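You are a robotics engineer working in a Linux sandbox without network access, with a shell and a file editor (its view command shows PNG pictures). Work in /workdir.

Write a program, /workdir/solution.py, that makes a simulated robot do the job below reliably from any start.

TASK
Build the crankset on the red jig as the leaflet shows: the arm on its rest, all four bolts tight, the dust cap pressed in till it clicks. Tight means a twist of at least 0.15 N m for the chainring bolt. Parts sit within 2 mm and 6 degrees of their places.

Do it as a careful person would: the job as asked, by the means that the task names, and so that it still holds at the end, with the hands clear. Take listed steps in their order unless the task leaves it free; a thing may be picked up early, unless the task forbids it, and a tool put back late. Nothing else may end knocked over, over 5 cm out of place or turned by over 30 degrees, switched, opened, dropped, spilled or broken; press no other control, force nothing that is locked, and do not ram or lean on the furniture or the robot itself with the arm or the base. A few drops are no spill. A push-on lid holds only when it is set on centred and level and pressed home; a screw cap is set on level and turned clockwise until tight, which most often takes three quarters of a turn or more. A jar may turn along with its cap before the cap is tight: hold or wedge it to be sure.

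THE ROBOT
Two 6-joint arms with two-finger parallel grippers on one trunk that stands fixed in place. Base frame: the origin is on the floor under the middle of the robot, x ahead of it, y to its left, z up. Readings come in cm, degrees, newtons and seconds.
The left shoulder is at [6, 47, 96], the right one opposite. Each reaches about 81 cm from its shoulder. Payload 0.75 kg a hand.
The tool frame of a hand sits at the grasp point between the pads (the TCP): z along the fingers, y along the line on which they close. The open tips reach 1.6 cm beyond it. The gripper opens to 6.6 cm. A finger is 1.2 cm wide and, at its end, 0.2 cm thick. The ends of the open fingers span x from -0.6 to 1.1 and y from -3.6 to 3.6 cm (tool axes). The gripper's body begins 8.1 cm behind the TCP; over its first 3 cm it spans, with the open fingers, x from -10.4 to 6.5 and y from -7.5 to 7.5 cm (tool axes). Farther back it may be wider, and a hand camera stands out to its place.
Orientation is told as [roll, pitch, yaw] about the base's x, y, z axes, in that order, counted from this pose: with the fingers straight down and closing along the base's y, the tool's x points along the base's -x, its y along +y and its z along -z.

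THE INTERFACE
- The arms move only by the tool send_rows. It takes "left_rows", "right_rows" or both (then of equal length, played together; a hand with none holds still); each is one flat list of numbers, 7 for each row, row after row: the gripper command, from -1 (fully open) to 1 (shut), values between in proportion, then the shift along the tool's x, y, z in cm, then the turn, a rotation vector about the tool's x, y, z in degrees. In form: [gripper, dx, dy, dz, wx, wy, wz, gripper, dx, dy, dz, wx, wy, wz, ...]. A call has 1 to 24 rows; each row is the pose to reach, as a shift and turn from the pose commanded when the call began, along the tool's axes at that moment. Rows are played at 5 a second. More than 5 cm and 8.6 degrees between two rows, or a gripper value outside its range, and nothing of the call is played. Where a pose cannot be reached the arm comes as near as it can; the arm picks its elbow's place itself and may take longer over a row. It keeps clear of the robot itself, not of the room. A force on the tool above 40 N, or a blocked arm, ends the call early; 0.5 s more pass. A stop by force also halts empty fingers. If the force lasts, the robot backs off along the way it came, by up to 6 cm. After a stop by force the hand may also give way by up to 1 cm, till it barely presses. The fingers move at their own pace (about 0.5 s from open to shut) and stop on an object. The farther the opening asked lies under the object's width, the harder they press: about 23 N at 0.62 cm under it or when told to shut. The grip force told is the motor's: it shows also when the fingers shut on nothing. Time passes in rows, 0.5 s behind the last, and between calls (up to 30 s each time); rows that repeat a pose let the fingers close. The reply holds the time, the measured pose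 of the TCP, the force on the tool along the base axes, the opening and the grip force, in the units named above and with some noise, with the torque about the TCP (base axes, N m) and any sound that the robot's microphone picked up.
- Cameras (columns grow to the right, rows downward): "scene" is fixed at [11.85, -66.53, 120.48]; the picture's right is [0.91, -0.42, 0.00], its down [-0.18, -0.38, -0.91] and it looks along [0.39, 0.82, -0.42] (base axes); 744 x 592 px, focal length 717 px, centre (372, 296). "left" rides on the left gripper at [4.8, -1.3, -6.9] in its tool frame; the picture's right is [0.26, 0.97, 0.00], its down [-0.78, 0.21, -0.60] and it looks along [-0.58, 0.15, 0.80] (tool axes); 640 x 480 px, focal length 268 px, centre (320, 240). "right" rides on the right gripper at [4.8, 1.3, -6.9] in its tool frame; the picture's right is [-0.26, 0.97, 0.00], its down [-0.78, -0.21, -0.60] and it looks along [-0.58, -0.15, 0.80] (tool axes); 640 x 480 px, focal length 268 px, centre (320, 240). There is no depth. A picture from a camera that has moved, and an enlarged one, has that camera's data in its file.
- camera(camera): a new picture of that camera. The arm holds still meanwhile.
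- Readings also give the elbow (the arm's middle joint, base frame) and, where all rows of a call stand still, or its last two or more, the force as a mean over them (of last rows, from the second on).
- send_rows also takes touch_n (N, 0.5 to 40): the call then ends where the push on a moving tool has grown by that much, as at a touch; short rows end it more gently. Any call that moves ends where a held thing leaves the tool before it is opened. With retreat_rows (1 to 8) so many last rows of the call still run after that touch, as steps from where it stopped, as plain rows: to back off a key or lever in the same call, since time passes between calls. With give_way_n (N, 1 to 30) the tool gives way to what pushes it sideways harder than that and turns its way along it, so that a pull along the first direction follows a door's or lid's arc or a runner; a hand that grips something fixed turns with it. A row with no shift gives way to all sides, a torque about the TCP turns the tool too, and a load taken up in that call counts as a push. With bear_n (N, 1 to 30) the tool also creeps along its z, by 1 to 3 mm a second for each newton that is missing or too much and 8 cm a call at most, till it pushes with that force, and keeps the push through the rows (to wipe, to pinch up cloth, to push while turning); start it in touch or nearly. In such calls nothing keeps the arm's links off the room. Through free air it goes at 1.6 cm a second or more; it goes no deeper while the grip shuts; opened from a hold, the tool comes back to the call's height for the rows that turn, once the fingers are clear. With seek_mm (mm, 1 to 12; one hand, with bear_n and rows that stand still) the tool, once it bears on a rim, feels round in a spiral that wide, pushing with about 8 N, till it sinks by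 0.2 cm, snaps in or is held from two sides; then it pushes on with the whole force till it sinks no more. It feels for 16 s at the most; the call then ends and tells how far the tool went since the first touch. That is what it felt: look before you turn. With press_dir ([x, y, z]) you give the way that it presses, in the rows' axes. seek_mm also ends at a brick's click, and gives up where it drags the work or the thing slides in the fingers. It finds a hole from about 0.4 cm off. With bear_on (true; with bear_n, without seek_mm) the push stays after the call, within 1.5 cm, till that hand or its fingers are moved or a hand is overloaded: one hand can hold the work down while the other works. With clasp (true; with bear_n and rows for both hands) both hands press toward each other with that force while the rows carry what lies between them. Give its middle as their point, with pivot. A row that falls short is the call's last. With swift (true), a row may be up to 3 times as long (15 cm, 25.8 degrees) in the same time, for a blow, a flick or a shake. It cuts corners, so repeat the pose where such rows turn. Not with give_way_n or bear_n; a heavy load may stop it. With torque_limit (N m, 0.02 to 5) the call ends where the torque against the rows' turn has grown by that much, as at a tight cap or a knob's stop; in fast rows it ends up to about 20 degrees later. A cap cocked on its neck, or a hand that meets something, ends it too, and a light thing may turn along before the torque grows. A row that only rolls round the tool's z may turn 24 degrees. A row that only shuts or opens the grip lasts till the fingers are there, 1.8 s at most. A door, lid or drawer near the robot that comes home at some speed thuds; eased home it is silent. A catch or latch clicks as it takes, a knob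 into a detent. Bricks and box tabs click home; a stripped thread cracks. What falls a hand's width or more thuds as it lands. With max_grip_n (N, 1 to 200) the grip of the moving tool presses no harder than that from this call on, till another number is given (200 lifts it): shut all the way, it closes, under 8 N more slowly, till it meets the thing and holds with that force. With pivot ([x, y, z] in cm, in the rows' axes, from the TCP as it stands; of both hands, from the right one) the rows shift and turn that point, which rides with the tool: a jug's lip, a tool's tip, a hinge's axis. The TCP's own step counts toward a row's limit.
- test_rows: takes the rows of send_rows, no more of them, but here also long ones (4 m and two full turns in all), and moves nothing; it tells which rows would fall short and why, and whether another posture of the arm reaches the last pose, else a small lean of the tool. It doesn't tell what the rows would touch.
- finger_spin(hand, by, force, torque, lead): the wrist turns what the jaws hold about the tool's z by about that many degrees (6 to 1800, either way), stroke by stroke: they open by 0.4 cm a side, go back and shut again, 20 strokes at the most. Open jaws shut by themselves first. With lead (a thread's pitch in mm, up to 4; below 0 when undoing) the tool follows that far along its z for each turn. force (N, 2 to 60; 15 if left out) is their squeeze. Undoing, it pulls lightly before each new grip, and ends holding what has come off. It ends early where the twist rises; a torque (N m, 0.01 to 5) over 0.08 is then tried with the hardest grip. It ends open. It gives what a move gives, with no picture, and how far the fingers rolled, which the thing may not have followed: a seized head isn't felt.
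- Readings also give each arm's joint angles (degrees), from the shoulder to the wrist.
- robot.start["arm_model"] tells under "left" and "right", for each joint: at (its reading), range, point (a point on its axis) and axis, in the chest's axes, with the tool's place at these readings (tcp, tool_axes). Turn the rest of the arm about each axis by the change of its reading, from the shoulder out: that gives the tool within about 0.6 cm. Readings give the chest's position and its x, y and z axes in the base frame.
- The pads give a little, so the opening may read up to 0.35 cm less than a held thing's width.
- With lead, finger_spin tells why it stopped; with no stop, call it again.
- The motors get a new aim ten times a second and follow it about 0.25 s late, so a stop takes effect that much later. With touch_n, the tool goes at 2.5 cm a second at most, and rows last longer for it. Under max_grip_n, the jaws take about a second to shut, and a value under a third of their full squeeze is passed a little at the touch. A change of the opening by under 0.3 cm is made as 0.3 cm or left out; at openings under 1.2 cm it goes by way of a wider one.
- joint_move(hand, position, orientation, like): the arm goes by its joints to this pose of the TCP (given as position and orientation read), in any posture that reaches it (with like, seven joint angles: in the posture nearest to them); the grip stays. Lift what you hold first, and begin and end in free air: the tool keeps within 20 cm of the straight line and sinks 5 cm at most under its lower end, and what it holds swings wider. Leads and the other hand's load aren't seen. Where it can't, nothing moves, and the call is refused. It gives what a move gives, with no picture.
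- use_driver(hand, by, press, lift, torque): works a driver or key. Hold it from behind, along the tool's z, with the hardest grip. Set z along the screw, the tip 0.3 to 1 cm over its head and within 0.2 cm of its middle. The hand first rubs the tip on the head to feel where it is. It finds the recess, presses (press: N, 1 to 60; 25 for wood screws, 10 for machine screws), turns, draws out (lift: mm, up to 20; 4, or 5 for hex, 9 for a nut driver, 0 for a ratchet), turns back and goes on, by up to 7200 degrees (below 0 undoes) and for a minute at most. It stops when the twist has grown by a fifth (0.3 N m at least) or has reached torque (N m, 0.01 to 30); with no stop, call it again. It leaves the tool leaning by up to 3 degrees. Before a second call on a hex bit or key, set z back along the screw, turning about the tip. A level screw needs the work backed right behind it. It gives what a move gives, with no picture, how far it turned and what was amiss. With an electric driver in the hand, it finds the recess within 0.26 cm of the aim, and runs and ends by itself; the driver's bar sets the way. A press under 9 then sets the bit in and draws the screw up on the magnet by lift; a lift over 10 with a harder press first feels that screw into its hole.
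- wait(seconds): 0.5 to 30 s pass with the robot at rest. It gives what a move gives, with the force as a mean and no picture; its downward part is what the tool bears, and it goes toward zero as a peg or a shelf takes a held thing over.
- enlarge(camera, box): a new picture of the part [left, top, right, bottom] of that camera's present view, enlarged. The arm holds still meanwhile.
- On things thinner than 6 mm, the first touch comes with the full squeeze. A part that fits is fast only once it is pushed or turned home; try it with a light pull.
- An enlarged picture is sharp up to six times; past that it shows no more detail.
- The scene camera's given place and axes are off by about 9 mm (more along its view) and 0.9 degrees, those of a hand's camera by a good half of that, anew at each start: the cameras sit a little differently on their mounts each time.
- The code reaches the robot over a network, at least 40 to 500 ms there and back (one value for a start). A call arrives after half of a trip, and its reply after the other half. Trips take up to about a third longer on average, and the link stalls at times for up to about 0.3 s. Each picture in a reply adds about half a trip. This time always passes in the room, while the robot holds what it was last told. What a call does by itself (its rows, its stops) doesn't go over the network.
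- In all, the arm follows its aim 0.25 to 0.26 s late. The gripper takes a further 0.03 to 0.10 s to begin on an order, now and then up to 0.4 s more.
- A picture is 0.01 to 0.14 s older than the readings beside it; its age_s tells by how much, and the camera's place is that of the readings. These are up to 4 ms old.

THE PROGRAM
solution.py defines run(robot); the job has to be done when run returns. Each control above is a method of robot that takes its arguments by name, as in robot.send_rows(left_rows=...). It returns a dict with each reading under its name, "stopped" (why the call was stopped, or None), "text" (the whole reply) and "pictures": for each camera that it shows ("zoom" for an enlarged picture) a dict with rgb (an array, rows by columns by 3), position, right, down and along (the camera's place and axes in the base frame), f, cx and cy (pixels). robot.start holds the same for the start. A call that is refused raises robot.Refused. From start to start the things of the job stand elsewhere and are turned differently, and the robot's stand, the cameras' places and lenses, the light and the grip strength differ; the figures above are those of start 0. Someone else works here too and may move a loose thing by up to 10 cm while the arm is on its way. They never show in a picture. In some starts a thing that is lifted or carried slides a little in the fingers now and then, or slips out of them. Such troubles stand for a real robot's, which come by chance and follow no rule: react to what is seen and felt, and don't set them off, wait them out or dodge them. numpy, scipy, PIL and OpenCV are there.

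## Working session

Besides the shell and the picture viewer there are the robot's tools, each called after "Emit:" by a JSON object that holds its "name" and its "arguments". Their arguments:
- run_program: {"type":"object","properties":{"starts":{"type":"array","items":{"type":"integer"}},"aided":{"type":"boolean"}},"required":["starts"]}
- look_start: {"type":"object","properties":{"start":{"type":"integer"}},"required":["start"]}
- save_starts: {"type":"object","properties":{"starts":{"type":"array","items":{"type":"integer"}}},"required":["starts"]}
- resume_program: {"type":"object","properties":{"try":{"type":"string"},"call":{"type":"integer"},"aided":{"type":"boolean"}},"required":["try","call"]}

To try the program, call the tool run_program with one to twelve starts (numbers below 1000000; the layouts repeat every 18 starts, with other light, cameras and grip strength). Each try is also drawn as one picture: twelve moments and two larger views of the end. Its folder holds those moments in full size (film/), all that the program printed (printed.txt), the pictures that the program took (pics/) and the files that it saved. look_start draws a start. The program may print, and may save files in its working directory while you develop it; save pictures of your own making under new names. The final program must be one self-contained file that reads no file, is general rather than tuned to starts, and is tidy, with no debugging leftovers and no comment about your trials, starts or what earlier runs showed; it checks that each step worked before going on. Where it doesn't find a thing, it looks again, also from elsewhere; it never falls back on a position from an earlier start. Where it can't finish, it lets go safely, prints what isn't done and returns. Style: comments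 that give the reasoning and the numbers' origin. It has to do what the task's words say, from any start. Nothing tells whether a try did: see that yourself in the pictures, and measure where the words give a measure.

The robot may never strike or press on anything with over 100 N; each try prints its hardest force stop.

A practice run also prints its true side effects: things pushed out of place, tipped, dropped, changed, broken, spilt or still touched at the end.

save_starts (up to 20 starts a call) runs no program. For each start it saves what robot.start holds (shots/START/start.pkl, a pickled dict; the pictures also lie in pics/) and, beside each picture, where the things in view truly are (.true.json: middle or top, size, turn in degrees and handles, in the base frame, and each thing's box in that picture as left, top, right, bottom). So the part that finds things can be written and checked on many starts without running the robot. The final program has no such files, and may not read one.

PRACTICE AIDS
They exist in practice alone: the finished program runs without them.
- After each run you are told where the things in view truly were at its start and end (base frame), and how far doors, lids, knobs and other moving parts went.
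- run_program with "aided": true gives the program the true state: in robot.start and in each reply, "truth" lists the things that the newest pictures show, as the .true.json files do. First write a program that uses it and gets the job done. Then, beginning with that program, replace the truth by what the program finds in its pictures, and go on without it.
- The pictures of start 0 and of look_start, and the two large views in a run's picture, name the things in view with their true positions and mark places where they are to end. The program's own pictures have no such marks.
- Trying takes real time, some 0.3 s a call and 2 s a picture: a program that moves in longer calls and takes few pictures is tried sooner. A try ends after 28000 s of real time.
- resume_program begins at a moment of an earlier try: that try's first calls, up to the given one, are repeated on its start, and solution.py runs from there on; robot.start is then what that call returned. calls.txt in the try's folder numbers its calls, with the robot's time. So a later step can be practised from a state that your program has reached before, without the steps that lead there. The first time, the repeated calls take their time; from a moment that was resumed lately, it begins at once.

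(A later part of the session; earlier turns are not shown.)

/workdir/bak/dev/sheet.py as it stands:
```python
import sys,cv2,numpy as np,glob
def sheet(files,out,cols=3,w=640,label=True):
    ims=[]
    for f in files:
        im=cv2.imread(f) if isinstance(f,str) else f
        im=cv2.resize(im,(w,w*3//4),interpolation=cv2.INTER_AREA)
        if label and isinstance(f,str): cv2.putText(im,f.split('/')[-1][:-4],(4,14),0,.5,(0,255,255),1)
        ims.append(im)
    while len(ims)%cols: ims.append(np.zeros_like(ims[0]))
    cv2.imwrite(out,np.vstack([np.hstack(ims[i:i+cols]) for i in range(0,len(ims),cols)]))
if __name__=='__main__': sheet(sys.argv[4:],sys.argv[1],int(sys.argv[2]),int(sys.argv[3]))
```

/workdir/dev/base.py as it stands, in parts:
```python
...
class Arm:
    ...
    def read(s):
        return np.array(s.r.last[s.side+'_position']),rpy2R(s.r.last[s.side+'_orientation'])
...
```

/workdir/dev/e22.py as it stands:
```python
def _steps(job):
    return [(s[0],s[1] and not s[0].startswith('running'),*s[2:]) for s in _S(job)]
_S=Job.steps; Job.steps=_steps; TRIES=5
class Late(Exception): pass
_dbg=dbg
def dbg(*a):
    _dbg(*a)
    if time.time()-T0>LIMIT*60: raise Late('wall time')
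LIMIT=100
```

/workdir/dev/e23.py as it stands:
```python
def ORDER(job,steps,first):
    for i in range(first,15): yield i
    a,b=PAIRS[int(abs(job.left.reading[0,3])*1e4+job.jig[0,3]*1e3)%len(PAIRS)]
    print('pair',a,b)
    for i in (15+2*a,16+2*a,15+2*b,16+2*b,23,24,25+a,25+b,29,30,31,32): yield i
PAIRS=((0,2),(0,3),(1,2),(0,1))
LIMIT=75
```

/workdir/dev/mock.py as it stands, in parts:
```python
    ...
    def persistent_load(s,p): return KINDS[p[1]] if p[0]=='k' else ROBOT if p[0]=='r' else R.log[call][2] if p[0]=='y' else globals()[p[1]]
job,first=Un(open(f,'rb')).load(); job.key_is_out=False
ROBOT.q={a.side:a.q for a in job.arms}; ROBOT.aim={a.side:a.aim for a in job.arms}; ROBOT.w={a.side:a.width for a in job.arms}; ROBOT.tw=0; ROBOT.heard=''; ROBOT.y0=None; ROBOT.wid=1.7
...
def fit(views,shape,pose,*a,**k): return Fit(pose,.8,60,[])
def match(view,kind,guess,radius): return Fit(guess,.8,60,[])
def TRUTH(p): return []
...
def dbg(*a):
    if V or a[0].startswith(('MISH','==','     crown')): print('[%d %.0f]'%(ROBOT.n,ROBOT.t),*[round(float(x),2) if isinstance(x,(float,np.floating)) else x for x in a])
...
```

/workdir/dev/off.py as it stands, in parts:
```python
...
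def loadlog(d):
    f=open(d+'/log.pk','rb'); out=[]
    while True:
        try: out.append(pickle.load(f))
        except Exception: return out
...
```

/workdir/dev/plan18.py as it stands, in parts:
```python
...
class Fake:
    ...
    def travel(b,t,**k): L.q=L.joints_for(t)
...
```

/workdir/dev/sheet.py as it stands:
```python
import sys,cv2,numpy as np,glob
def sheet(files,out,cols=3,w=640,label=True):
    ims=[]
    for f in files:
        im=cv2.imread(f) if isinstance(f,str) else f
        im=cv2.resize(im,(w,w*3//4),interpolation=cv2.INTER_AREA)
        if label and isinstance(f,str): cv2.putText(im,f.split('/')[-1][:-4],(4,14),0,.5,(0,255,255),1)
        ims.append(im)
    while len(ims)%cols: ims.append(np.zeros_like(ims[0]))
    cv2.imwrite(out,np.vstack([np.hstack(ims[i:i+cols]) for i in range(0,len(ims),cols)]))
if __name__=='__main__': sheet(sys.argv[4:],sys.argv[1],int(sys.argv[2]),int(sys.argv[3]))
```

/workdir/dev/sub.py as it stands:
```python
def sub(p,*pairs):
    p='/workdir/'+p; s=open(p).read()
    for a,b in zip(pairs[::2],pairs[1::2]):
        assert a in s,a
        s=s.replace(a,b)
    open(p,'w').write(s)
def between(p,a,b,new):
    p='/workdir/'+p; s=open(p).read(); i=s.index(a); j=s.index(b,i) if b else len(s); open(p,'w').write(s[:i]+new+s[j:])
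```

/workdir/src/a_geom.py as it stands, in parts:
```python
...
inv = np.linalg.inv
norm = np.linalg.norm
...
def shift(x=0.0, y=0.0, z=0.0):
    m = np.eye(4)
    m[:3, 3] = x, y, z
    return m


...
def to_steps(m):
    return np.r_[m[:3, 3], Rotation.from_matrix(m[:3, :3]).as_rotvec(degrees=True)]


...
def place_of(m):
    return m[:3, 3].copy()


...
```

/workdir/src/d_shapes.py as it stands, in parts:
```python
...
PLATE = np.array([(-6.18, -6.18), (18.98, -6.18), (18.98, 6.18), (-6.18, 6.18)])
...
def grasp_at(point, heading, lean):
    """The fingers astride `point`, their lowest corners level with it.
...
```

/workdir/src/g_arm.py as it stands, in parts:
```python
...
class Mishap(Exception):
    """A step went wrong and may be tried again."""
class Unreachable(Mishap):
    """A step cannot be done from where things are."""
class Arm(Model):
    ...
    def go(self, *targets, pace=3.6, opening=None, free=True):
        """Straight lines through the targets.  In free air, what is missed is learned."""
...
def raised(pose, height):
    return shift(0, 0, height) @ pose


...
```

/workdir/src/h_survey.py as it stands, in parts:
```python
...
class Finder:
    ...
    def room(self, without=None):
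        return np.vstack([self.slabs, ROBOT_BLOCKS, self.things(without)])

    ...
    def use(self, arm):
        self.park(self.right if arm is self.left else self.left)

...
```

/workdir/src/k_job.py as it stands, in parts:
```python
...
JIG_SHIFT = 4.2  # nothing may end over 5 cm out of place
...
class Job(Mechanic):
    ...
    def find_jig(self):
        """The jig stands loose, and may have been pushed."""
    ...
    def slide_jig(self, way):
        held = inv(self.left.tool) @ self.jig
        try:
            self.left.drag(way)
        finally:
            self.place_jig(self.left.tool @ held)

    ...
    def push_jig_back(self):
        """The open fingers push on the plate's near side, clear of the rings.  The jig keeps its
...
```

```bash
cd /workdir; python3 - <<'E'
exec(open('dev/sub.py').read())
between('src/k_job.py','    def push_jig_back','    def fit_part','''    def push_jig_back(self):
        """The open fingers push on the plate's near side, clear of the rings.  The jig keeps its
        heading as long as its weight, 5 to 6 cm along the plate, lies ahead between them."""
        def astray():
            return self.jig is not None and norm((self.jig - self.jig_home)[:2, 3]) > JIG_SHIFT + 0.4

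        if not astray():
            return
        arm = self.left
        self.use(arm)
        self.find_jig()
        x, y, _ = place_of(inv(self.jig) @ self.jig_home)
        if y < 1:
            raise Unreachable("the jig is out of its place")
        before, target = (self.jig @ grasp_at(np.array([7.5, PLATE[0, 1] - back, 0.3]), 90, 45)
                          for back in (2.1, 0.6))
        arm.travel(self.room(), raised(before, 3), opening=6.6)
        arm.go(before, target, pace=1.0, free=False)
        self.slide_jig(self.jig[:3, :3] @ (np.clip(x, -0.15 * y, 0.15 * y), y, 0))
        arm.go(arm.tool @ shift(z=-2), arm.tool @ shift(z=-6), free=False)
        self.find_jig()
        dbg("  pushed", to_steps(inv(self.jig_home) @ self.jig))  # DEV
        if astray():
            raise Mishap("the jig is not back in its place")

''')
open('dev/e23.py','w').write('''def ORDER(job,steps,first):
    for i in range(first,15): yield i
    x,y=job.jig_home[:2,3]
    B=(0,) if y<14 else (2,3) if y<24 else (1,)
    print('bolts',B)
    for b in B: yield from (15+2*b,16+2*b)
    yield from (23,24,*[25+b for b in B],29,30,31,32,33)
LIMIT=66
''')
E
sed -i 's/job.key_is_out=False/job.key_is_out=False; job.jig_home=shift(*eval(os.environ.get("J","0,0")))@job.jig/' dev/mock.py
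sed -i 's/^def match(view/def find_slab(view,c,s,k,t,guess,*a): return Fit(guess,.8,60,[])\ndef match(view/' dev/mock.py
J=9,-4 python3 dev/mock.py 034_start4 23 v 2>&1 | grep -v "tap\|twist\|crown\|head\|tip\|drag" | cut -c1-150 | tail -22; dev/mk.sh dev/main.py dev/e22.py dev/e23.py; cp -r src bak/src_035
```

```text
[61 95]   key 0.8 [-0.  0. -0.  0. -0. -0.]
[61 95] == putting the hex key away
[67 108] == dust cap
[69 113]   way 1.2 left False
[69 113]   plan left 1.2 lean 20
[71 117]   sight dust cap 0.8 [0. 0. 0. 0. 0. 0.]
[71 117]   plan left 1.2 lean 20
[73 119]   gripped [ 0. -0.  0. -0.] width 2.7 20
[76 124]   load 0.8 [-0.  0. -0. -0.  0. -0.]
[76 124]   mark 0.8 [0. 0. 0. 0. 0. 0.] tilt 0.0
[80 128]   sight dust cap 0.8 [ 0. -0.  0.  0.  0.  0.]
[80 128] == pressing the dust cap in
[80 128]   plan left 0.22 lean 10
[82 129]   sight dust cap 0.8 [ 0. -0.  0.  0.  0.  0.]
[85 134]   pressed 10 [ 0.45 -0.36  1.2  -0.06] True
[87 138]   pressed 16 [ 0.44 -0.38  1.2  -0.03] True
[90 140]   sight dust cap 0.8 [ 0. -0.  0.  0.  0.  0.]
[90 140] == pushing the jig back
[92 142]   jig 0.8 [0.  0.  5.2 0.  0.  0. ]
[124 171]   jig 0.8 [0.  0.  5.2 0.  0.  0. ]
[124 171]   pushed [-2.31 -0.1   0.    0.    0.    0.  ]
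end 125 174.49999999999946
```

Emit:
{"name": "run_program", "arguments": {"starts": [8,10,15,2], "aided": true}}

```text
start 8: the program ran to its end; ended at 1444 s after 750 calls; force stops 2, the hardest at 40 N; side effects: crk jig was pushed out of place; picture: runs/035_start8/film.png
truly, at the start (base frame, cm): small chainring middle [64.2, 31.3, 77.0], turned -87.0 degrees; large chainring middle [63.2, 49.6, 77.0], turned -87.0 degrees; crank middle [62.1, -22.7, 77.8], turned -90.0 degrees; chainring spacer middle [53.9, -24.5, 76.9], turned -90.0 degrees; sleeve nut middle [44.7, -25.7, 74.8], turned 95.0 degrees; chainring spacer middle [53.9, -28.5, 76.9], turned -90.0 degrees; sleeve nut middle [59.6, -43.6, 74.8], turned -26.0 degrees; chainring spacer middle [53.9, -32.5, 76.9], turned -90.0 degrees; sleeve nut middle [69.6, -23.7, 74.8], turned 44.0 degrees; chainring spacer middle [53.9, -36.5, 76.9], turned -90.0 degrees; dust cap middle [48.1, 0.1, 74.6], turned 60.0 degrees; chainring bolt middle [49.7, -12.5, 76.9], turned -90.0 degrees; chainring bolt middle [49.7, -16.5, 76.9], turned -90.0 degrees; chainring bolt middle [53.9, -12.5, 76.9], turned -90.0 degrees; chainring bolt middle [53.9, -16.5, 76.9], turned -90.0 degrees; crank board middle [57.5, -26.5, 77.1], turned -90.0 degrees
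truly, at the end (base frame, cm): small chainring middle [53.3, 16.0, 78.5], turned 180.0 degrees; large chainring middle [53.2, 16.1, 79.1], turned -90.0 degrees; crank middle [53.2, 9.3, 80.6], turned -91.0 degrees; dust cap middle [53.2, 16.0, 82.0], turned 110.0 degrees; chainring bolt middle [56.9, 12.4, 79.6], turned -98.0 degrees; chainring bolt middle [49.7, -16.9, 76.9], turned -90.0 degrees; chainring bolt middle [53.9, -12.9, 76.9], turned -90.0 degrees; chainring bolt middle [53.9, -16.9, 76.9], turned -89.0 degrees; chainring board middle [63.7, 41.1, 75.4], turned -87.0 degrees; crank board middle [57.6, -26.8, 77.1], turned -89.0 degrees
Trying again: the sleeve nut is not where it was.
Trying again: the spacer is not in the fingers.
Trying again: the spacer is not in the fingers.
Trying again: the left arm stopped: stopped in row 1 (left hand): the force on the tool passed its limit at 40 N (the readings are from after the stop); the commanded pose is now the measured one.
Trying again: the left arm stopped: stopped in row 1 (left hand): the force on the tool passed its limit at 40 N (the readings are from after the stop); the commanded pose is now the measured one.
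Trying again: the left arm stopped: stopped in row 12 (left hand): the held thing left the tool; the commanded pose is now the measured one.
bolts (0,)
Bolt 1 is tight: the wrist reads 0.33 N m.
Trying again: the left arm stopped: stopped in row 1 (left hand): the arm was blocked (hand on something outside); the commanded pose is now the measured one.
Trying again: the left arm stopped: stopped in row 1 (left hand): the arm was blocked (hand on something outside); the commanded pose is now the measured one.
Trying again: the left arm stopped: stopped in row 1 (left hand): the arm was blocked (hand on something outside); the commanded pose is now the measured one.
Trying again: the left arm stopped: stopped in row 1 (left hand): the arm was blocked (hand on something outside); the commanded pose is now the measured one.
SKIP pushing the jig back the jig is not back in its place
DONE
Trying again: the left hand has not arrived.
Trying again: the left hand has not arrived.
Trying again: the left hand has not arrived.
Trying again: the left hand has not arrived.
While withdrawing: the left hand has not arrived.
Trying again: the left hand has not arrived.

start 10: the program ran to its end; ended at 1063 s after 560 calls; force stops 0; side effects: none; picture: runs/035_start10/film.png
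truly, at the start (base frame, cm): small chainring middle [46.5, 26.9, 77.0], turned -88.0 degrees; large chainring middle [45.8, 45.3, 77.0], turned -88.0 degrees; crank middle [49.8, -30.0, 77.8], turned -89.0 degrees; sleeve nut middle [38.1, -13.2, 74.8], turned -62.0 degrees; chainring spacer middle [41.6, -31.9, 76.9], turned -89.0 degrees; sleeve nut middle [33.8, -22.6, 74.8], turned 139.0 degrees; chainring spacer middle [41.7, -35.9, 76.9], turned -89.0 degrees; sleeve nut middle [35.6, -38.2, 76.5], turned -78.0 degrees; chainring spacer middle [41.8, -39.9, 76.9], turned -89.0 degrees; sleeve nut middle [33.5, -9.9, 74.8], turned -22.0 degrees; chainring spacer middle [41.9, -43.9, 76.9], turned -89.0 degrees; dust cap middle [38.0, -7.1, 74.6], turned 103.0 degrees; chainring bolt middle [37.2, -20.0, 76.9], turned -89.0 degrees; chainring bolt middle [37.3, -24.0, 76.9], turned -89.0 degrees; chainring bolt middle [41.4, -19.9, 76.9], turned -89.0 degrees; chainring bolt middle [41.5, -23.9, 76.9], turned -89.0 degrees
truly, at the end (base frame, cm): small chainring middle [50.4, 8.9, 78.5], turned -94.0 degrees; large chainring middle [50.4, 8.9, 79.1], turned -94.0 degrees; crank middle [49.9, 2.1, 80.6], turned -94.0 degrees; dust cap middle [50.3, 8.9, 82.1], turned 121.0 degrees; chainring bolt middle [53.8, 4.9, 79.6], turned -77.0 degrees; chainring bolt middle [37.3, -24.0, 76.9], turned -89.0 degrees; chainring bolt middle [41.4, -19.9, 76.9], turned -89.0 degrees; chainring bolt middle [41.5, -23.9, 76.9], turned -89.0 degrees; chainring board middle [46.1, 36.8, 75.4], turned -88.0 degrees; crank board middle [45.3, -33.8, 77.1], turned -89.0 degrees; blue plug middle [60.5, -57.1, 74.6], turned 3.0 degrees; t-handle hex key middle [62.3,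 -53.4, 75.3], turned 84.0 degrees; blue lead middle [62.6, -47.6, 74.3]; blue plug middle [64.5, -57.1, 74.6], turned 5.0 degrees
Trying again: the spacer is not in the fingers.
bolts (0,)
Bolt 1 is tight: the wrist reads 0.33 N m.
DONE

start 15: the program ran to its end; ended at 1130 s after 546 calls; force stops 0; side effects: none; picture: runs/035_start15/film.png
truly, at the start (base frame, cm): small chainring middle [53.3, 43.0, 77.0], turned -83.0 degrees; large chainring middle [50.9, 61.3, 77.0], turned -83.0 degrees; crank middle [57.1, -12.7, 77.8], turned -90.0 degrees; sleeve nut middle [45.8, 14.5, 74.8], turned -20.0 degrees; chainring spacer middle [48.9, -14.5, 76.9], turned -90.0 degrees; sleeve nut middle [52.5, -34.3, 74.8], turned -179.0 degrees; chainring spacer middle [48.9, -18.5, 76.9], turned -90.0 degrees; sleeve nut middle [42.3, -36.1, 74.8], turned -161.0 degrees; chainring spacer middle [48.9, -22.5, 76.9], turned -90.0 degrees; sleeve nut middle [44.6, -16.4, 76.5], turned 124.0 degrees; chainring spacer middle [48.9, -26.5, 76.9], turned -90.0 degrees; dust cap middle [39.7, -15.3, 74.6], turned 128.0 degrees; chainring bolt middle [44.7, -2.5, 76.9], turned -90.0 degrees; chainring bolt middle [44.7, -6.5, 76.9], turned -90.0 degrees; chainring bolt middle [48.9, -2.5, 76.9], turned -90.0 degrees; chainring bolt middle [48.9, -6.5, 76.9], turned -90.0 degrees
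truly, at the end (base frame, cm): small chainring middle [54.4, 23.2, 78.4], turned -89.0 degrees; large chainring middle [54.4, 23.3, 79.1], turned -89.0 degrees; crank middle [54.4, 16.5, 80.6], turned -89.0 degrees; dust cap middle [54.4, 23.3, 82.1], turned -172.0 degrees; chainring bolt middle [44.7, -2.5, 76.9], turned -90.0 degrees; chainring bolt middle [50.8, 19.5, 79.6], turned -82.0 degrees; chainring bolt middle [48.9, -2.5, 76.9], turned -90.0 degrees; chainring bolt middle [50.7, 26.9, 79.6], turned -115.0 degrees; chainring board middle [52.0, 52.8, 75.4], turned -83.0 degrees; t-handle hex key middle [58.1, -29.9, 81.6], turned -91.0 degrees; blue plug middle [65.5, -42.0, 74.6], turned 0.0 degrees
bolts (2, 3)
Bolt 3 is tight: the wrist reads 0.30 N m.
Bolt 4 is tight: the wrist reads 0.30 N m.
DONE

start 2: the program ran to its end; ended at 823 s after 465 calls; force stops 0; side effects: none; picture: runs/035_start2/film.png
truly, at the start (base frame, cm): small chainring middle [52.4, 44.4, 77.0], turned -85.0 degrees; large chainring middle [50.8, 62.7, 77.0], turned -85.0 degrees; crank middle [57.5, -7.3, 77.8], turned -92.0 degrees; sleeve nut middle [55.0, -29.5, 74.6], turned -21.0 degrees; chainring spacer middle [49.2, -8.7, 76.9], turned -92.0 degrees; sleeve nut middle [42.1, -29.3, 74.8], turned -89.0 degrees; chainring spacer middle [49.1, -12.7, 76.9], turned -92.0 degrees; sleeve nut middle [39.4, 11.9, 74.8], turned -114.0 degrees; chainring spacer middle [49.0, -16.7, 76.9], turned -92.0 degrees; sleeve nut middle [38.6, -9.4, 74.8], turned 44.0 degrees; chainring spacer middle [48.9, -20.7, 76.9], turned -92.0 degrees; dust cap middle [44.1, 11.3, 74.6], turned -58.0 degrees; chainring bolt middle [45.4, 3.4, 76.9], turned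 -92.0 degrees; chainring bolt middle [45.3, -0.6, 76.9], turned -92.0 degrees; chainring bolt middle [49.6, 3.2, 76.9], turned -92.0 degrees; chainring bolt middle [49.5, -0.8, 76.9], turned -92.0 degrees
truly, at the end (base frame, cm): small chainring middle [58.0, 26.4, 78.4], turned -90.0 degrees; large chainring middle [58.0, 26.4, 79.1], turned -90.0 degrees; crank middle [57.9, 19.6, 80.6], turned -91.0 degrees; sleeve nut middle [54.3, 30.1, 78.8], turned -30.0 degrees; sleeve nut middle [54.3, 22.7, 78.8], turned -90.0 degrees; chainring spacer middle [53.6, 24.7, 75.6], turned 108.0 degrees; chainring spacer middle [54.3, 30.1, 78.8], turned -25.0 degrees; dust cap middle [58.0, 26.4, 82.0], turned -39.0 degrees; chainring bolt middle [45.3, 3.3, 76.9], turned -92.0 degrees; chainring bolt middle [61.7, 30.1, 79.6], turned -109.0 degrees; chainring bolt middle [49.5, 3.2, 76.9], turned -92.0 degrees; chainring bolt middle [49.4, -0.8, 76.9], turned -92.0 degrees; chainring board middle [51.5, 54.2, 75.4], turned -85.0 degrees; t-handle hex key middle [57.8, -24.6, 81.6], turned -94.0 degrees; blue plug middle [65.5, -37.1, 74.6], turned 0.0 degrees
bolts (1,)
Bolt 2 is tight: the wrist reads 0.40 N m.
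Trying again: the dust cap is not where it was.
DONE
```

```bash
cd /workdir; for s in 8 10 15 2; do echo "--- $s"; grep "==\|END" runs/035_start$s/dbg.txt | awk '{printf "%s%s:%s ",$5,$1,$3}' | tr -d '[]'; echo; done; sed -n '/== 23/,$p' runs/035_start10/dbg.txt | cut -c1-170
```

```text
--- 8
00:0m 121:1m 239:2m 344:2m 4141:6m 5154:7m 6182:8m 7218:10m 8248:11m 9262:12m 10297:14m 11323:15m 12360:16m 13413:19m 14426:20m 15439:20m 16471:23m 23512:42m 24518:43m 25528:43m 29550:45m 30558:46m 31568:47m 32584:48m 33595:49m 750:59m 
--- 10
00:0m 121:1m 237:1m 342:2m 466:2m 582:3m 6110:4m 7138:6m 8166:7m 9182:7m 10210:9m 11242:10m 12271:12m 13314:14m 14330:14m 15363:16m 16391:18m 23482:48m 24488:49m 25498:49m 29518:51m 30526:52m 31535:52m 32549:53m 33559:54m 560:54m 
--- 15
00:0m 121:1m 243:2m 348:2m 471:3m 582:3m 6109:5m 7137:6m 8162:7m 9176:8m 10207:10m 11235:11m 12266:13m 13294:14m 14307:15m 19337:16m 20350:17m 21382:26m 22412:28m 23443:34m 24449:34m 27459:35m 28477:37m 29494:39m 30502:39m 31508:39m 32534:41m 33545:42m 546:42m 
--- 2
00:0m 121:1m 240:2m 345:2m 445:2m 567:3m 681:3m 7115:5m 8160:7m 9172:8m 10204:9m 11232:11m 12262:12m 13290:13m 14305:14m 17336:16m 18351:17m 23381:25m 24387:25m 26397:25m 29417:27m 30425:27m 31431:28m 32454:29m 33464:29m 465:29m 
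[482 919 48m] == 23 taking the hex key
[487 932 49m]   key gripped [-0.02  0.03  0.4  -0.03] 1.73
[488 935 49m] == 24 handing the hex key over
[488 935 49m]   key reach 63.527 23.928
[491 944 49m]   key 0.907 [ 0.25 -0.13  0.23  0.72  0.18  1.59]
[493 946 49m]   key 0.948 [ 0.02  0.01  0.02 -0.06 -0.02 -0.07]
[495 950 49m]   passed [-0.24 -0.08 -0.3  -0.04 -0.05  0.06] 1.73
[498 954 49m] == 25 tightening bolt 1
[500 958 49m]   load 0.761 [ 0.06 -0.03  0.08 -0.32 -0.2   0.29]
[501 958 49m]   crown 0.706 68
[501 958 49m]   head 0.673 0.534 [ 0.07 -0.02  0.01] phase 45.464
[501 958 49m]   tip 1.0 [-0.    0.   -0.    0.16  0.08  0.  ]
[504 965 50m]      tap [-0.23  0.12  0.61] -0.321
[505 966 50m]      tap [0.11 0.52 0.12] 0.178
[505 966 50m]   felt 0.073 tilt 0.237
[507 969 50m]   crown 0.706 68
[507 969 50m]   head 0.716 0.539 [0.03 0.02 0.01] phase 44.864
[507 969 50m]   tip 1.0 [-0.    0.   -0.    0.03  0.09  0.  ]
[509 972 50m]      tap [-1.92  0.18  0.02] -0.069
[510 974 50m]      tap [-0.19  0.2   3.05] -0.12
[511 975 50m]    twist 0.022 w 1.73 yaw 158.634 lag 0.763 [ 0.08 -0.01 -0.15] [(-46.0, 1, 78.6)]
[512 976 50m]    twist 0.188 w 1.73 yaw 152.196 lag 1.341 [ 0.08 -0.02 -0.17] [(-52.0, 1, 78.6)]
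[513 978 51m]    twist 0.266 w 1.73 yaw 145.772 lag 2.097 [ 0.09 -0.02 -0.15] [(-58.0, 1, 78.6)]
[514 979 51m]    twist 0.163 w 1.73 yaw 138.493 lag 1.487 [ 0.12 -0.01 -0.15] [(-65.0, 1, 78.6)]
[515 980 51m]    twist 0.26 w 1.73 yaw 131.57 lag 1.523 [ 0.1  -0.01 -0.16] [(-71.0, 1, 78.6)]
[516 982 51m]    twist 0.402 w 1.73 yaw 125.156 lag 2.251 [ 0.09 -0.03 -0.17] [(-78.0, 1, 78.6)]
[518 985 51m]    out 0.5 0.191 [(-78.0, 0, 78.7)]
[518 985 51m]   twisted 0.331 33.329
[518 985 51m] == 29 handing the hex key back
[520 990 51m]   load 0.768 [ 0.02  0.03 -0.01 -0.04  0.84 -0.8 ]
[523 995 51m]   passed [-0.19  0.05 -0.09  0.07 -0.02  0.13] 1.73
[526 998 52m]   key 0.939 [ 0.05  0.04 -0.06  0.24 -0.1  -0.01]
[526 998 52m] == 30 putting the hex key away
[529 1009 52m]   key tap [-0.64 -0.07 -1.02  0.1 ]
[530 1011 52m]   key tap [-1.   -0.07 -1.21 -0.1 ]
[531 1013 52m]   key tap [-1.01 -0.08 -1.35  0.08]
[532 1015 52m]   key tap [-0.06  0.25  0.04  0.29]
[535 1020 52m] == 31 dust cap
[537 1026 52m]   way 1.295 left False
[537 1026 52m]   plan left 1.295 lean 20
[539 1030 53m]   sight dust cap 0.953 [ 0.01  0.15 -0.2   0.09  0.05 -0.  ]
[539 1030 53m]   plan left 1.257 lean 20
[541 1034 53m]      tap [-0.87  0.02 -1.37] 0.029
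[542 1035 53m]   gripped [-0.04  0.08 -0.14  0.03] width 2.66 23.8
[545 1039 53m]   load 0.851 [ 0.01  0.01 -0.    0.19  0.16 -0.  ]
[545 1039 53m]   mark 0.548 [-0.04 -0.03  0.08 -0.03 -0.01 -0.  ] tilt 0.236
[546 1041 53m]      tap [-0.63 -0.15  2.2 ] -0.138
[549 1044 53m]   sight dust cap 0.962 [ 0.01 -0.05 -0.18  0.05  0.04  0.  ]
[549 1044 53m] == 32 pressing the dust cap in
[549 1044 53m]   plan left 0.513 lean 15
[551 1046 53m]   sight dust cap 0.981 [ 0.02 -0.03 -0.16  0.05  0.03  0.  ]
[554 1052 53m]   pressed 10 [ 0.16 -0.21  0.13 -0.03] True
[556 1056 54m]   pressed 16 [ 0.08 -0.12  0.15 -0.06] True
[559 1059 54m]   sight dust cap 0.623 [-0.06  0.05 -0.11 -0.05 -0.04  0.  ]
[559 1059 54m] == 33 pushing the jig back
[560 1063 54m] END
```

View /workdir/runs/035_start10/film.png

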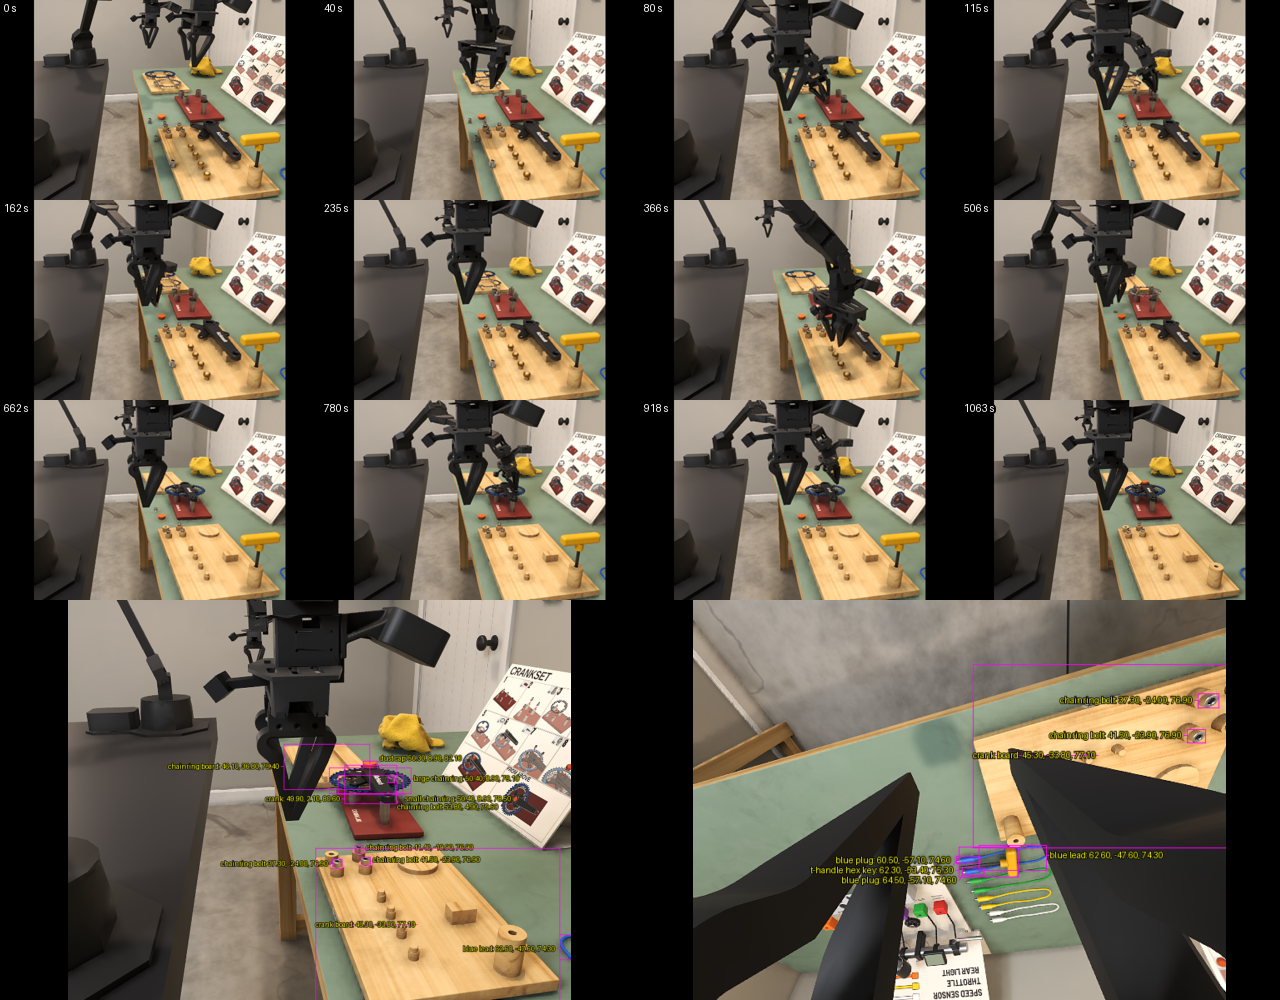

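```bash
cd /workdir; for d in runs/034_start* runs/035_start*; do echo $d; grep "key tap\|key gripped\|passed\|  key 0" $d/dbg.txt | cut -c1-110; done; python3 - <<'E'
exec(open('dev/off.py').read())
L=loadlog('runs/035_start10')
for c in list(range(483,489))+list(range(526,536)):
    n,k,r=L[c]
    if 'right_position' in r: print(c,n,r['right_position'],r['right_orientation'],r['right_contact_force'],r['right_width'],[(t['centre'],t['tilt']) for t in r.get('truth') or () if 'key' in t['name']])
E
```

```text
runs/034_start17
[263 486 15m] MISHAP the left arm stopped: stopped in row 1 (left hand): the force on the tool passed its limi
[476 917 41m]   key gripped [-0.01  0.15  0.41  0.43] 1.71
[480 928 41m]   key 0.938 [ 0.43 -0.25  0.04  0.2  -0.04  0.06]
[482 930 41m]   key 0.908 [ 0.01 -0.   -0.01  0.01  0.    0.05]
[484 933 42m]   passed [-0.05  0.02 -0.24 -0.53 -0.12  0.09] 1.71
[552 994 45m]   passed [-0.21  0.15 -0.05  0.13 -0.33  0.1 ] 1.71
[555 997 45m]   key 0.83 [-0.08  0.07 -0.05 -0.05  1.12 -1.29]
[558 1008 45m]   key tap [-0.41 -0.08 -0.83 -0.08]
[559 1010 45m]   key tap [-0.48 -0.01 -0.89  0.14]
[560 1012 45m]   key tap [-0.02  0.03  0.07  0.13]
runs/034_start3
[484 938 42m]   key gripped [0.04 0.1  0.18 0.04] 1.71
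[488 950 43m]   key 0.873 [ 0.49  0.04 -0.3  -0.66  0.17 -0.55]
[490 951 43m]   key 0.851 [ 0.02 -0.01  0.01 -0.03  0.05  0.08]
[492 955 43m]   passed [-0.27 -0.02 -0.16  0.01 -0.42 -0.11] 1.71
[797 1365 66m]   passed [-0.23  0.03 -0.05  0.18 -0.31 -0.14] 1.71
[800 1368 66m]   key 0.869 [-0.01  0.07 -0.18 -0.14 -0.08  0.54]
[803 1379 67m]   key tap [-0.4  -0.27 -0.94 -0.27]
[804 1381 67m]   key tap [-0.18  0.   -0.07 -0.06]
runs/034_start4
[529 1005 49m]   key gripped [-0.08  0.08  0.33 -0.02] 1.72
[533 1017 49m]   key 0.918 [ 0.48 -0.09 -0.16 -0.34  0.88 -1.41]
[535 1019 49m]   key 0.933 [-0.01 -0.03 -0.05  0.06  0.01 -0.11]
[537 1022 49m]   passed [-0.12  0.05 -0.2  -0.14 -0.26 -0.04] 1.7
[613 1110 54m]   passed [-0.28  0.06 -0.05  0.02 -0.26 -0.07] 1.72
[616 1114 54m]   key 0.641 [ 0.06  0.14 -0.49 -0.7   0.9   0.9 ]
[622 1129 56m] MISHAP the right arm stopped: stopped in row 8 (right hand): the force on the tool passed its l
[626 1135 56m]   key tap [-1.32  0.41 -2.13  0.69]
[627 1137 57m]   key tap [-1.2   0.33 -2.04  0.4 ]
[628 1140 57m]   key tap [-1.15  0.35 -2.03  0.72]
[629 1142 57m]   key tap [-1.18  0.39 -1.97  0.83]
[630 1144 57m]   key tap [-1.22  0.35 -1.95  0.6 ]
[631 1146 57m]   key tap [-1.1   0.23 -1.89  0.65]
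[632 1149 58m]   key tap [-1.1   0.39 -1.82  0.63]
[633 1151 58m]   key tap [-1.05  0.2  -1.78  0.43]
[634 1153 58m]   key tap [-1.02  0.19 -1.79  0.56]
[635 1155 58m]   key tap [-0.98  0.42 -1.71  0.92]
[636 1157 58m]   key tap [-1.01  0.09 -1.7   0.48]
[637 1159 58m]   key tap [-0.98  0.31 -1.63  0.54]
[638 1161 59m]   key tap [-0.7   0.43 -1.27  1.08]
[639 1163 59m]   key tap [-0.73  0.1  -1.37  0.59]
[640 1165 59m]   key tap [-0.81  0.54 -1.37  0.95]
[641 1167 59m]   key tap [-0.69  0.27 -1.14  0.81]
[642 1169 59m]   key tap [-0.71  0.22 -1.31  0.6 ]
[643 1172 59m]   key tap [-0.59  0.49 -1.13  0.74]
[644 1173 59m]   key tap [-0.55  0.12 -1.06  0.72]
[645 1175 60m]   key tap [-0.65  0.48 -1.2   0.75]
[646 1178 60m]   key tap [-0.71  0.22 -1.03  0.57]
[650 1183 60m]   key tap [0.16 0.29 0.29 0.7 ]
runs/034_start9
[448 927 41m]   key gripped [-0.12  0.11  0.4   0.27] 1.7
[452 939 41m]   key 0.879 [-0.02  0.06 -0.08 -0.06  0.65  1.13]
[454 940 41m]   key 0.772 [ 0.07  0.02  0.05 -0.05  0.07  0.1 ]
[456 944 41m]   passed [-0.23  0.06 -0.39 -0.26 -0.07  0.14] 1.7
[540 1049 49m]   passed [-0.2   0.14 -0.04 -0.22 -0.25  0.14] 1.7
[543 1052 49m]   key 0.793 [ 0.01  0.11 -0.04  0.16 -0.14  0.08]
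[546 1063 49m]   key tap [-0.79 -0.1  -1.02 -0.17]
[547 1065 49m]   key tap [-0.74 -0.2  -1.2  -0.26]
[548 1067 49m]   key tap [-0.93 -0.02 -1.32  0.14]
[549 1069 49m]   key tap [-0.07  0.15  0.01  0.12]
runs/035_start10
[487 932 49m]   key gripped [-0.02  0.03  0.4  -0.03] 1.73
[491 944 49m]   key 0.907 [ 0.25 -0.13  0.23  0.72  0.18  1.59]
[493 946 49m]   key 0.948 [ 0.02  0.01  0.02 -0.06 -0.02 -0.07]
[495 950 49m]   passed [-0.24 -0.08 -0.3  -0.04 -0.05  0.06] 1.73
[523 995 51m]   passed [-0.19  0.05 -0.09  0.07 -0.02  0.13] 1.73
[526 998 52m]   key 0.939 [ 0.05  0.04 -0.06  0.24 -0.1  -0.01]
[529 1009 52m]   key tap [-0.64 -0.07 -1.02  0.1 ]
[530 1011 52m]   key tap [-1.   -0.07 -1.21 -0.1 ]
[531 1013 52m]   key tap [-1.01 -0.08 -1.35  0.08]
[532 1015 52m]   key tap [-0.06  0.25  0.04  0.29]
runs/035_start15
[448 942 34m]   key gripped [-0.05 -0.04  0.26  0.07] 1.7
[452 953 35m]   key 0.88 [ 0.02 -0.26 -0.28 -0.36  0.58  0.63]
[454 955 35m]   key 0.851 [ 0.06 -0.01  0.04 -0.02  0.1  -0.1 ]
[456 960 35m]   passed [-0.26  0.03 -0.39 -0.33 -0.19  0.14] 1.7
[499 1034 39m]   passed [-0.19 -0.03 -0.1  -0.2  -0.21  0.02] 1.7
[502 1038 39m]   key 0.907 [ 0.03 -0.06  0.02  0.07 -0.35  0.22]
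[505 1048 39m]   key tap [-0.2   0.16 -0.19  0.4 ]
runs/035_start2
[386 698 25m]   key gripped [-0.09  0.05  0.03  0.29] 1.7
[390 709 25m]   key 0.892 [ 0.49 -0.23  0.01 -0.47  0.81 -1.35]
[392 711 25m]   key 0.926 [ 0.06 -0.02 -0.03  0.04  0.1  -0.05]
[394 714 25m]   passed [-0.23 -0.05 -0.18 -0.23 -0.27  0.02] 1.7
[422 758 27m]   passed [-0.21  0.07 -0.06 -0.04 -0.51 -0.24] 1.7
[425 762 27m]   key 0.878 [-0.12  0.13 -0.31  0.07 -0.61  1.23]
[428 771 28m]   key tap [ 0.14 -0.03  0.14 -0.11]
runs/035_start8
[343 672 16m] MISHAP the left arm stopped: stopped in row 1 (left hand): the force on the tool passed its limi
[378 738 17m] MISHAP the left arm stopped: stopped in row 1 (left hand): the force on the tool passed its limi
[517 1071 43m]   key gripped [-0.09 -0.04  0.35 -0.18] 1.71
[521 1084 43m]   key 0.878 [-0.05  0.07 -0.12 -0.32  0.8   0.75]
[523 1086 43m]   key 0.9 [ 0.08 -0.01  0.08  0.02 -0.    0.22]
[525 1091 43m]   passed [-0.21 -0.08 -0.29 -0.11 -0.08 -0.18] 1.68
[555 1145 46m]   passed [-0.26 -0.18 -0.11  0.33 -0.41  0.01] 1.71
[558 1149 46m]   key 0.865 [ 0.09 -0.31 -0.11  0.17 -0.03 -0.88]
[561 1161 46m]   key tap [-0.51 -0.05 -1.08 -0.22]
[562 1163 46m]   key tap [-0.59 -0.04 -1.21 -0.34]
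[563 1165 46m]   key tap [-0.71  0.07 -1.29  0.08]
[564 1167 46m]   key tap [-0.73 -0.03 -1.39 -0.11]
[565 1169 47m]   key tap [-0.04 -0.02  0.02 -0.13]
483 send_rows [28.72, -50.18, 98.34] [-2.7, -1.5, 1.8] [-0.7, 0.3, -0.1] 2.52 []
484 joint_move [45.81, -48.95, 104.73] [-32.6, -84.3, 29.8] [0.5, -1.6, 5.9] 2.52 []
485 send_rows [47.41, -45.97, 90.2] [-11.1, -81.1, 15.3] [-4.8, 1.0, 6.5] 3.82 []
486 send_rows [47.25, -45.94, 86.75] [-10.6, -81.4, 14.9] [-4.2, 1.6, 7.3] 3.82 []
487 send_rows [47.27, -45.94, 86.74] [-10.8, -81.5, 15.1] [-5.2, 1.3, 3.8] 1.73 []
488 send_rows [47.23, -46.18, 96.88] [-15.9, -81.3, 19.9] [1.4, -0.6, -7.6] 1.73 []
527 send_rows [29.47, -1.51, 95.81] [-16.9, -82.6, 87.7] [-2.1, -4.4, 1.7] 1.73 []
528 send_rows [47.09, -46.0, 91.93] [-13.5, -80.9, 17.5] [1.2, 1.2, 5.4] 1.73 []
529 send_rows [47.64, -45.96, 91.41] [-14.1, -83.0, 18.2] [-9.9, 1.1, 14.4] 1.73 []
530 send_rows [47.78, -46.0, 91.52] [-15.3, -84.1, 19.6] [-8.4, 0.6, 17.1] 1.73 []
531 send_rows [47.81, -45.92, 91.67] [-18.1, -83.9, 22.2] [-8.0, -1.1, 16.8] 1.73 []
532 send_rows [47.51, -46.18, 90.45] [-13.8, -81.4, 17.7] [-4.4, 0.0, 6.9] 1.73 []
533 send_rows [47.3, -46.4, 87.37] [-14.7, -81.4, 18.1] [-9.6, -2.4, 10.0] 1.73 []
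534 send_rows [47.37, -45.94, 87.32] [-13.6, -81.5, 17.8] [-4.5, -0.4, 6.7] 3.82 []
535 send_rows [47.35, -45.97, 93.8] [-17.5, -81.9, 21.6] [5.3, 0.2, -11.1] 3.82 []
```

```bash
cd /workdir; ls runs/035_start8/film | tail -4; rm -f /tmp/a.png; python3 dev/sheet.py /tmp/a.png 3 520 $(for d in 035_start8 034_start9 034_start17 034_start3 034_start4 035_start10; do ls runs/$d/film/* | grep -v hand | sort | tail -1; done); for d in 035_start8 034_start9; do python3 - <<E
exec(open('dev/off.py').read())
L=loadlog('runs/$d'); a={'035_start8':560,'034_start9':545}['$d']
for c in range(a,a+9):
    n,k,r=L[c]
    if 'right_position' in r: print(c,n,r['right_position'],r['right_orientation'],r['right_contact_force'],r['right_width'],r.get('heard'))
E
done
```

```text
08_853s.png
09_1056s.png
10_1234s.png
11_1444s.png
560 send_rows [58.79, -40.09, 92.19] [16.8, -81.3, -17.0] [1.0, 1.3, 4.4] 1.71 None
561 send_rows [59.15, -39.92, 91.76] [19.5, -83.4, -19.3] [-9.2, -2.1, 11.3] 1.71 None
562 send_rows [59.19, -39.87, 91.88] [17.2, -83.7, -16.9] [-9.4, -2.7, 12.5] 1.68 None
563 send_rows [59.27, -40.01, 91.94] [20.1, -83.8, -20.2] [-8.8, -1.5, 12.4] 1.71 None
564 send_rows [59.41, -39.93, 92.03] [20.9, -83.9, -20.8] [-8.1, -0.9, 11.7] 1.68 None
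565 send_rows [58.84, -39.87, 90.76] [17.7, -82.0, -17.6] [-5.2, -0.6, 4.7] 1.68 None
566 send_rows [58.9, -39.55, 87.81] [21.5, -82.1, -20.6] [-11.4, -0.5, 9.0] 1.71 None
567 send_rows [59.07, -39.99, 87.68] [20.3, -82.2, -20.1] [-5.1, -0.3, 5.3] 3.78 None
568 send_rows [59.06, -39.93, 94.0] [20.3, -82.4, -19.9] [8.2, 0.7, -7.9] 3.78 thud
545 send_rows [44.53, -39.95, 91.72] [4.4, -80.2, -4.6] [-4.8, -1.2, 4.4] 1.7 None
546 send_rows [44.88, -39.66, 90.93] [5.2, -82.6, -4.7] [-8.3, -1.6, 15.9] 1.73 None
547 send_rows [44.79, -39.59, 91.1] [6.2, -82.8, -5.6] [-8.0, -1.5, 16.3] 1.73 None
548 send_rows [44.95, -39.74, 91.2] [6.4, -83.0, -6.2] [-7.2, -1.7, 18.1] 1.73 None
549 send_rows [44.65, -39.93, 90.03] [5.3, -80.8, -5.1] [-6.7, -1.3, 7.7] 1.73 None
550 send_rows [44.49, -40.16, 86.81] [1.6, -80.9, -2.0] [-7.2, -4.1, 9.0] 1.73 None
551 send_rows [44.49, -40.17, 86.77] [1.3, -80.8, -1.7] [-1.0, 0.0, -2.8] 3.81 None
552 send_rows [44.39, -40.27, 93.13] [0.7, -81.3, -1.6] [4.8, 0.3, -9.4] 3.81 None
553 send_rows [45.89, -49.53, 104.5] [12.6, -84.7, -16.2] [1.3, 1.7, -7.2] 3.81 None
```

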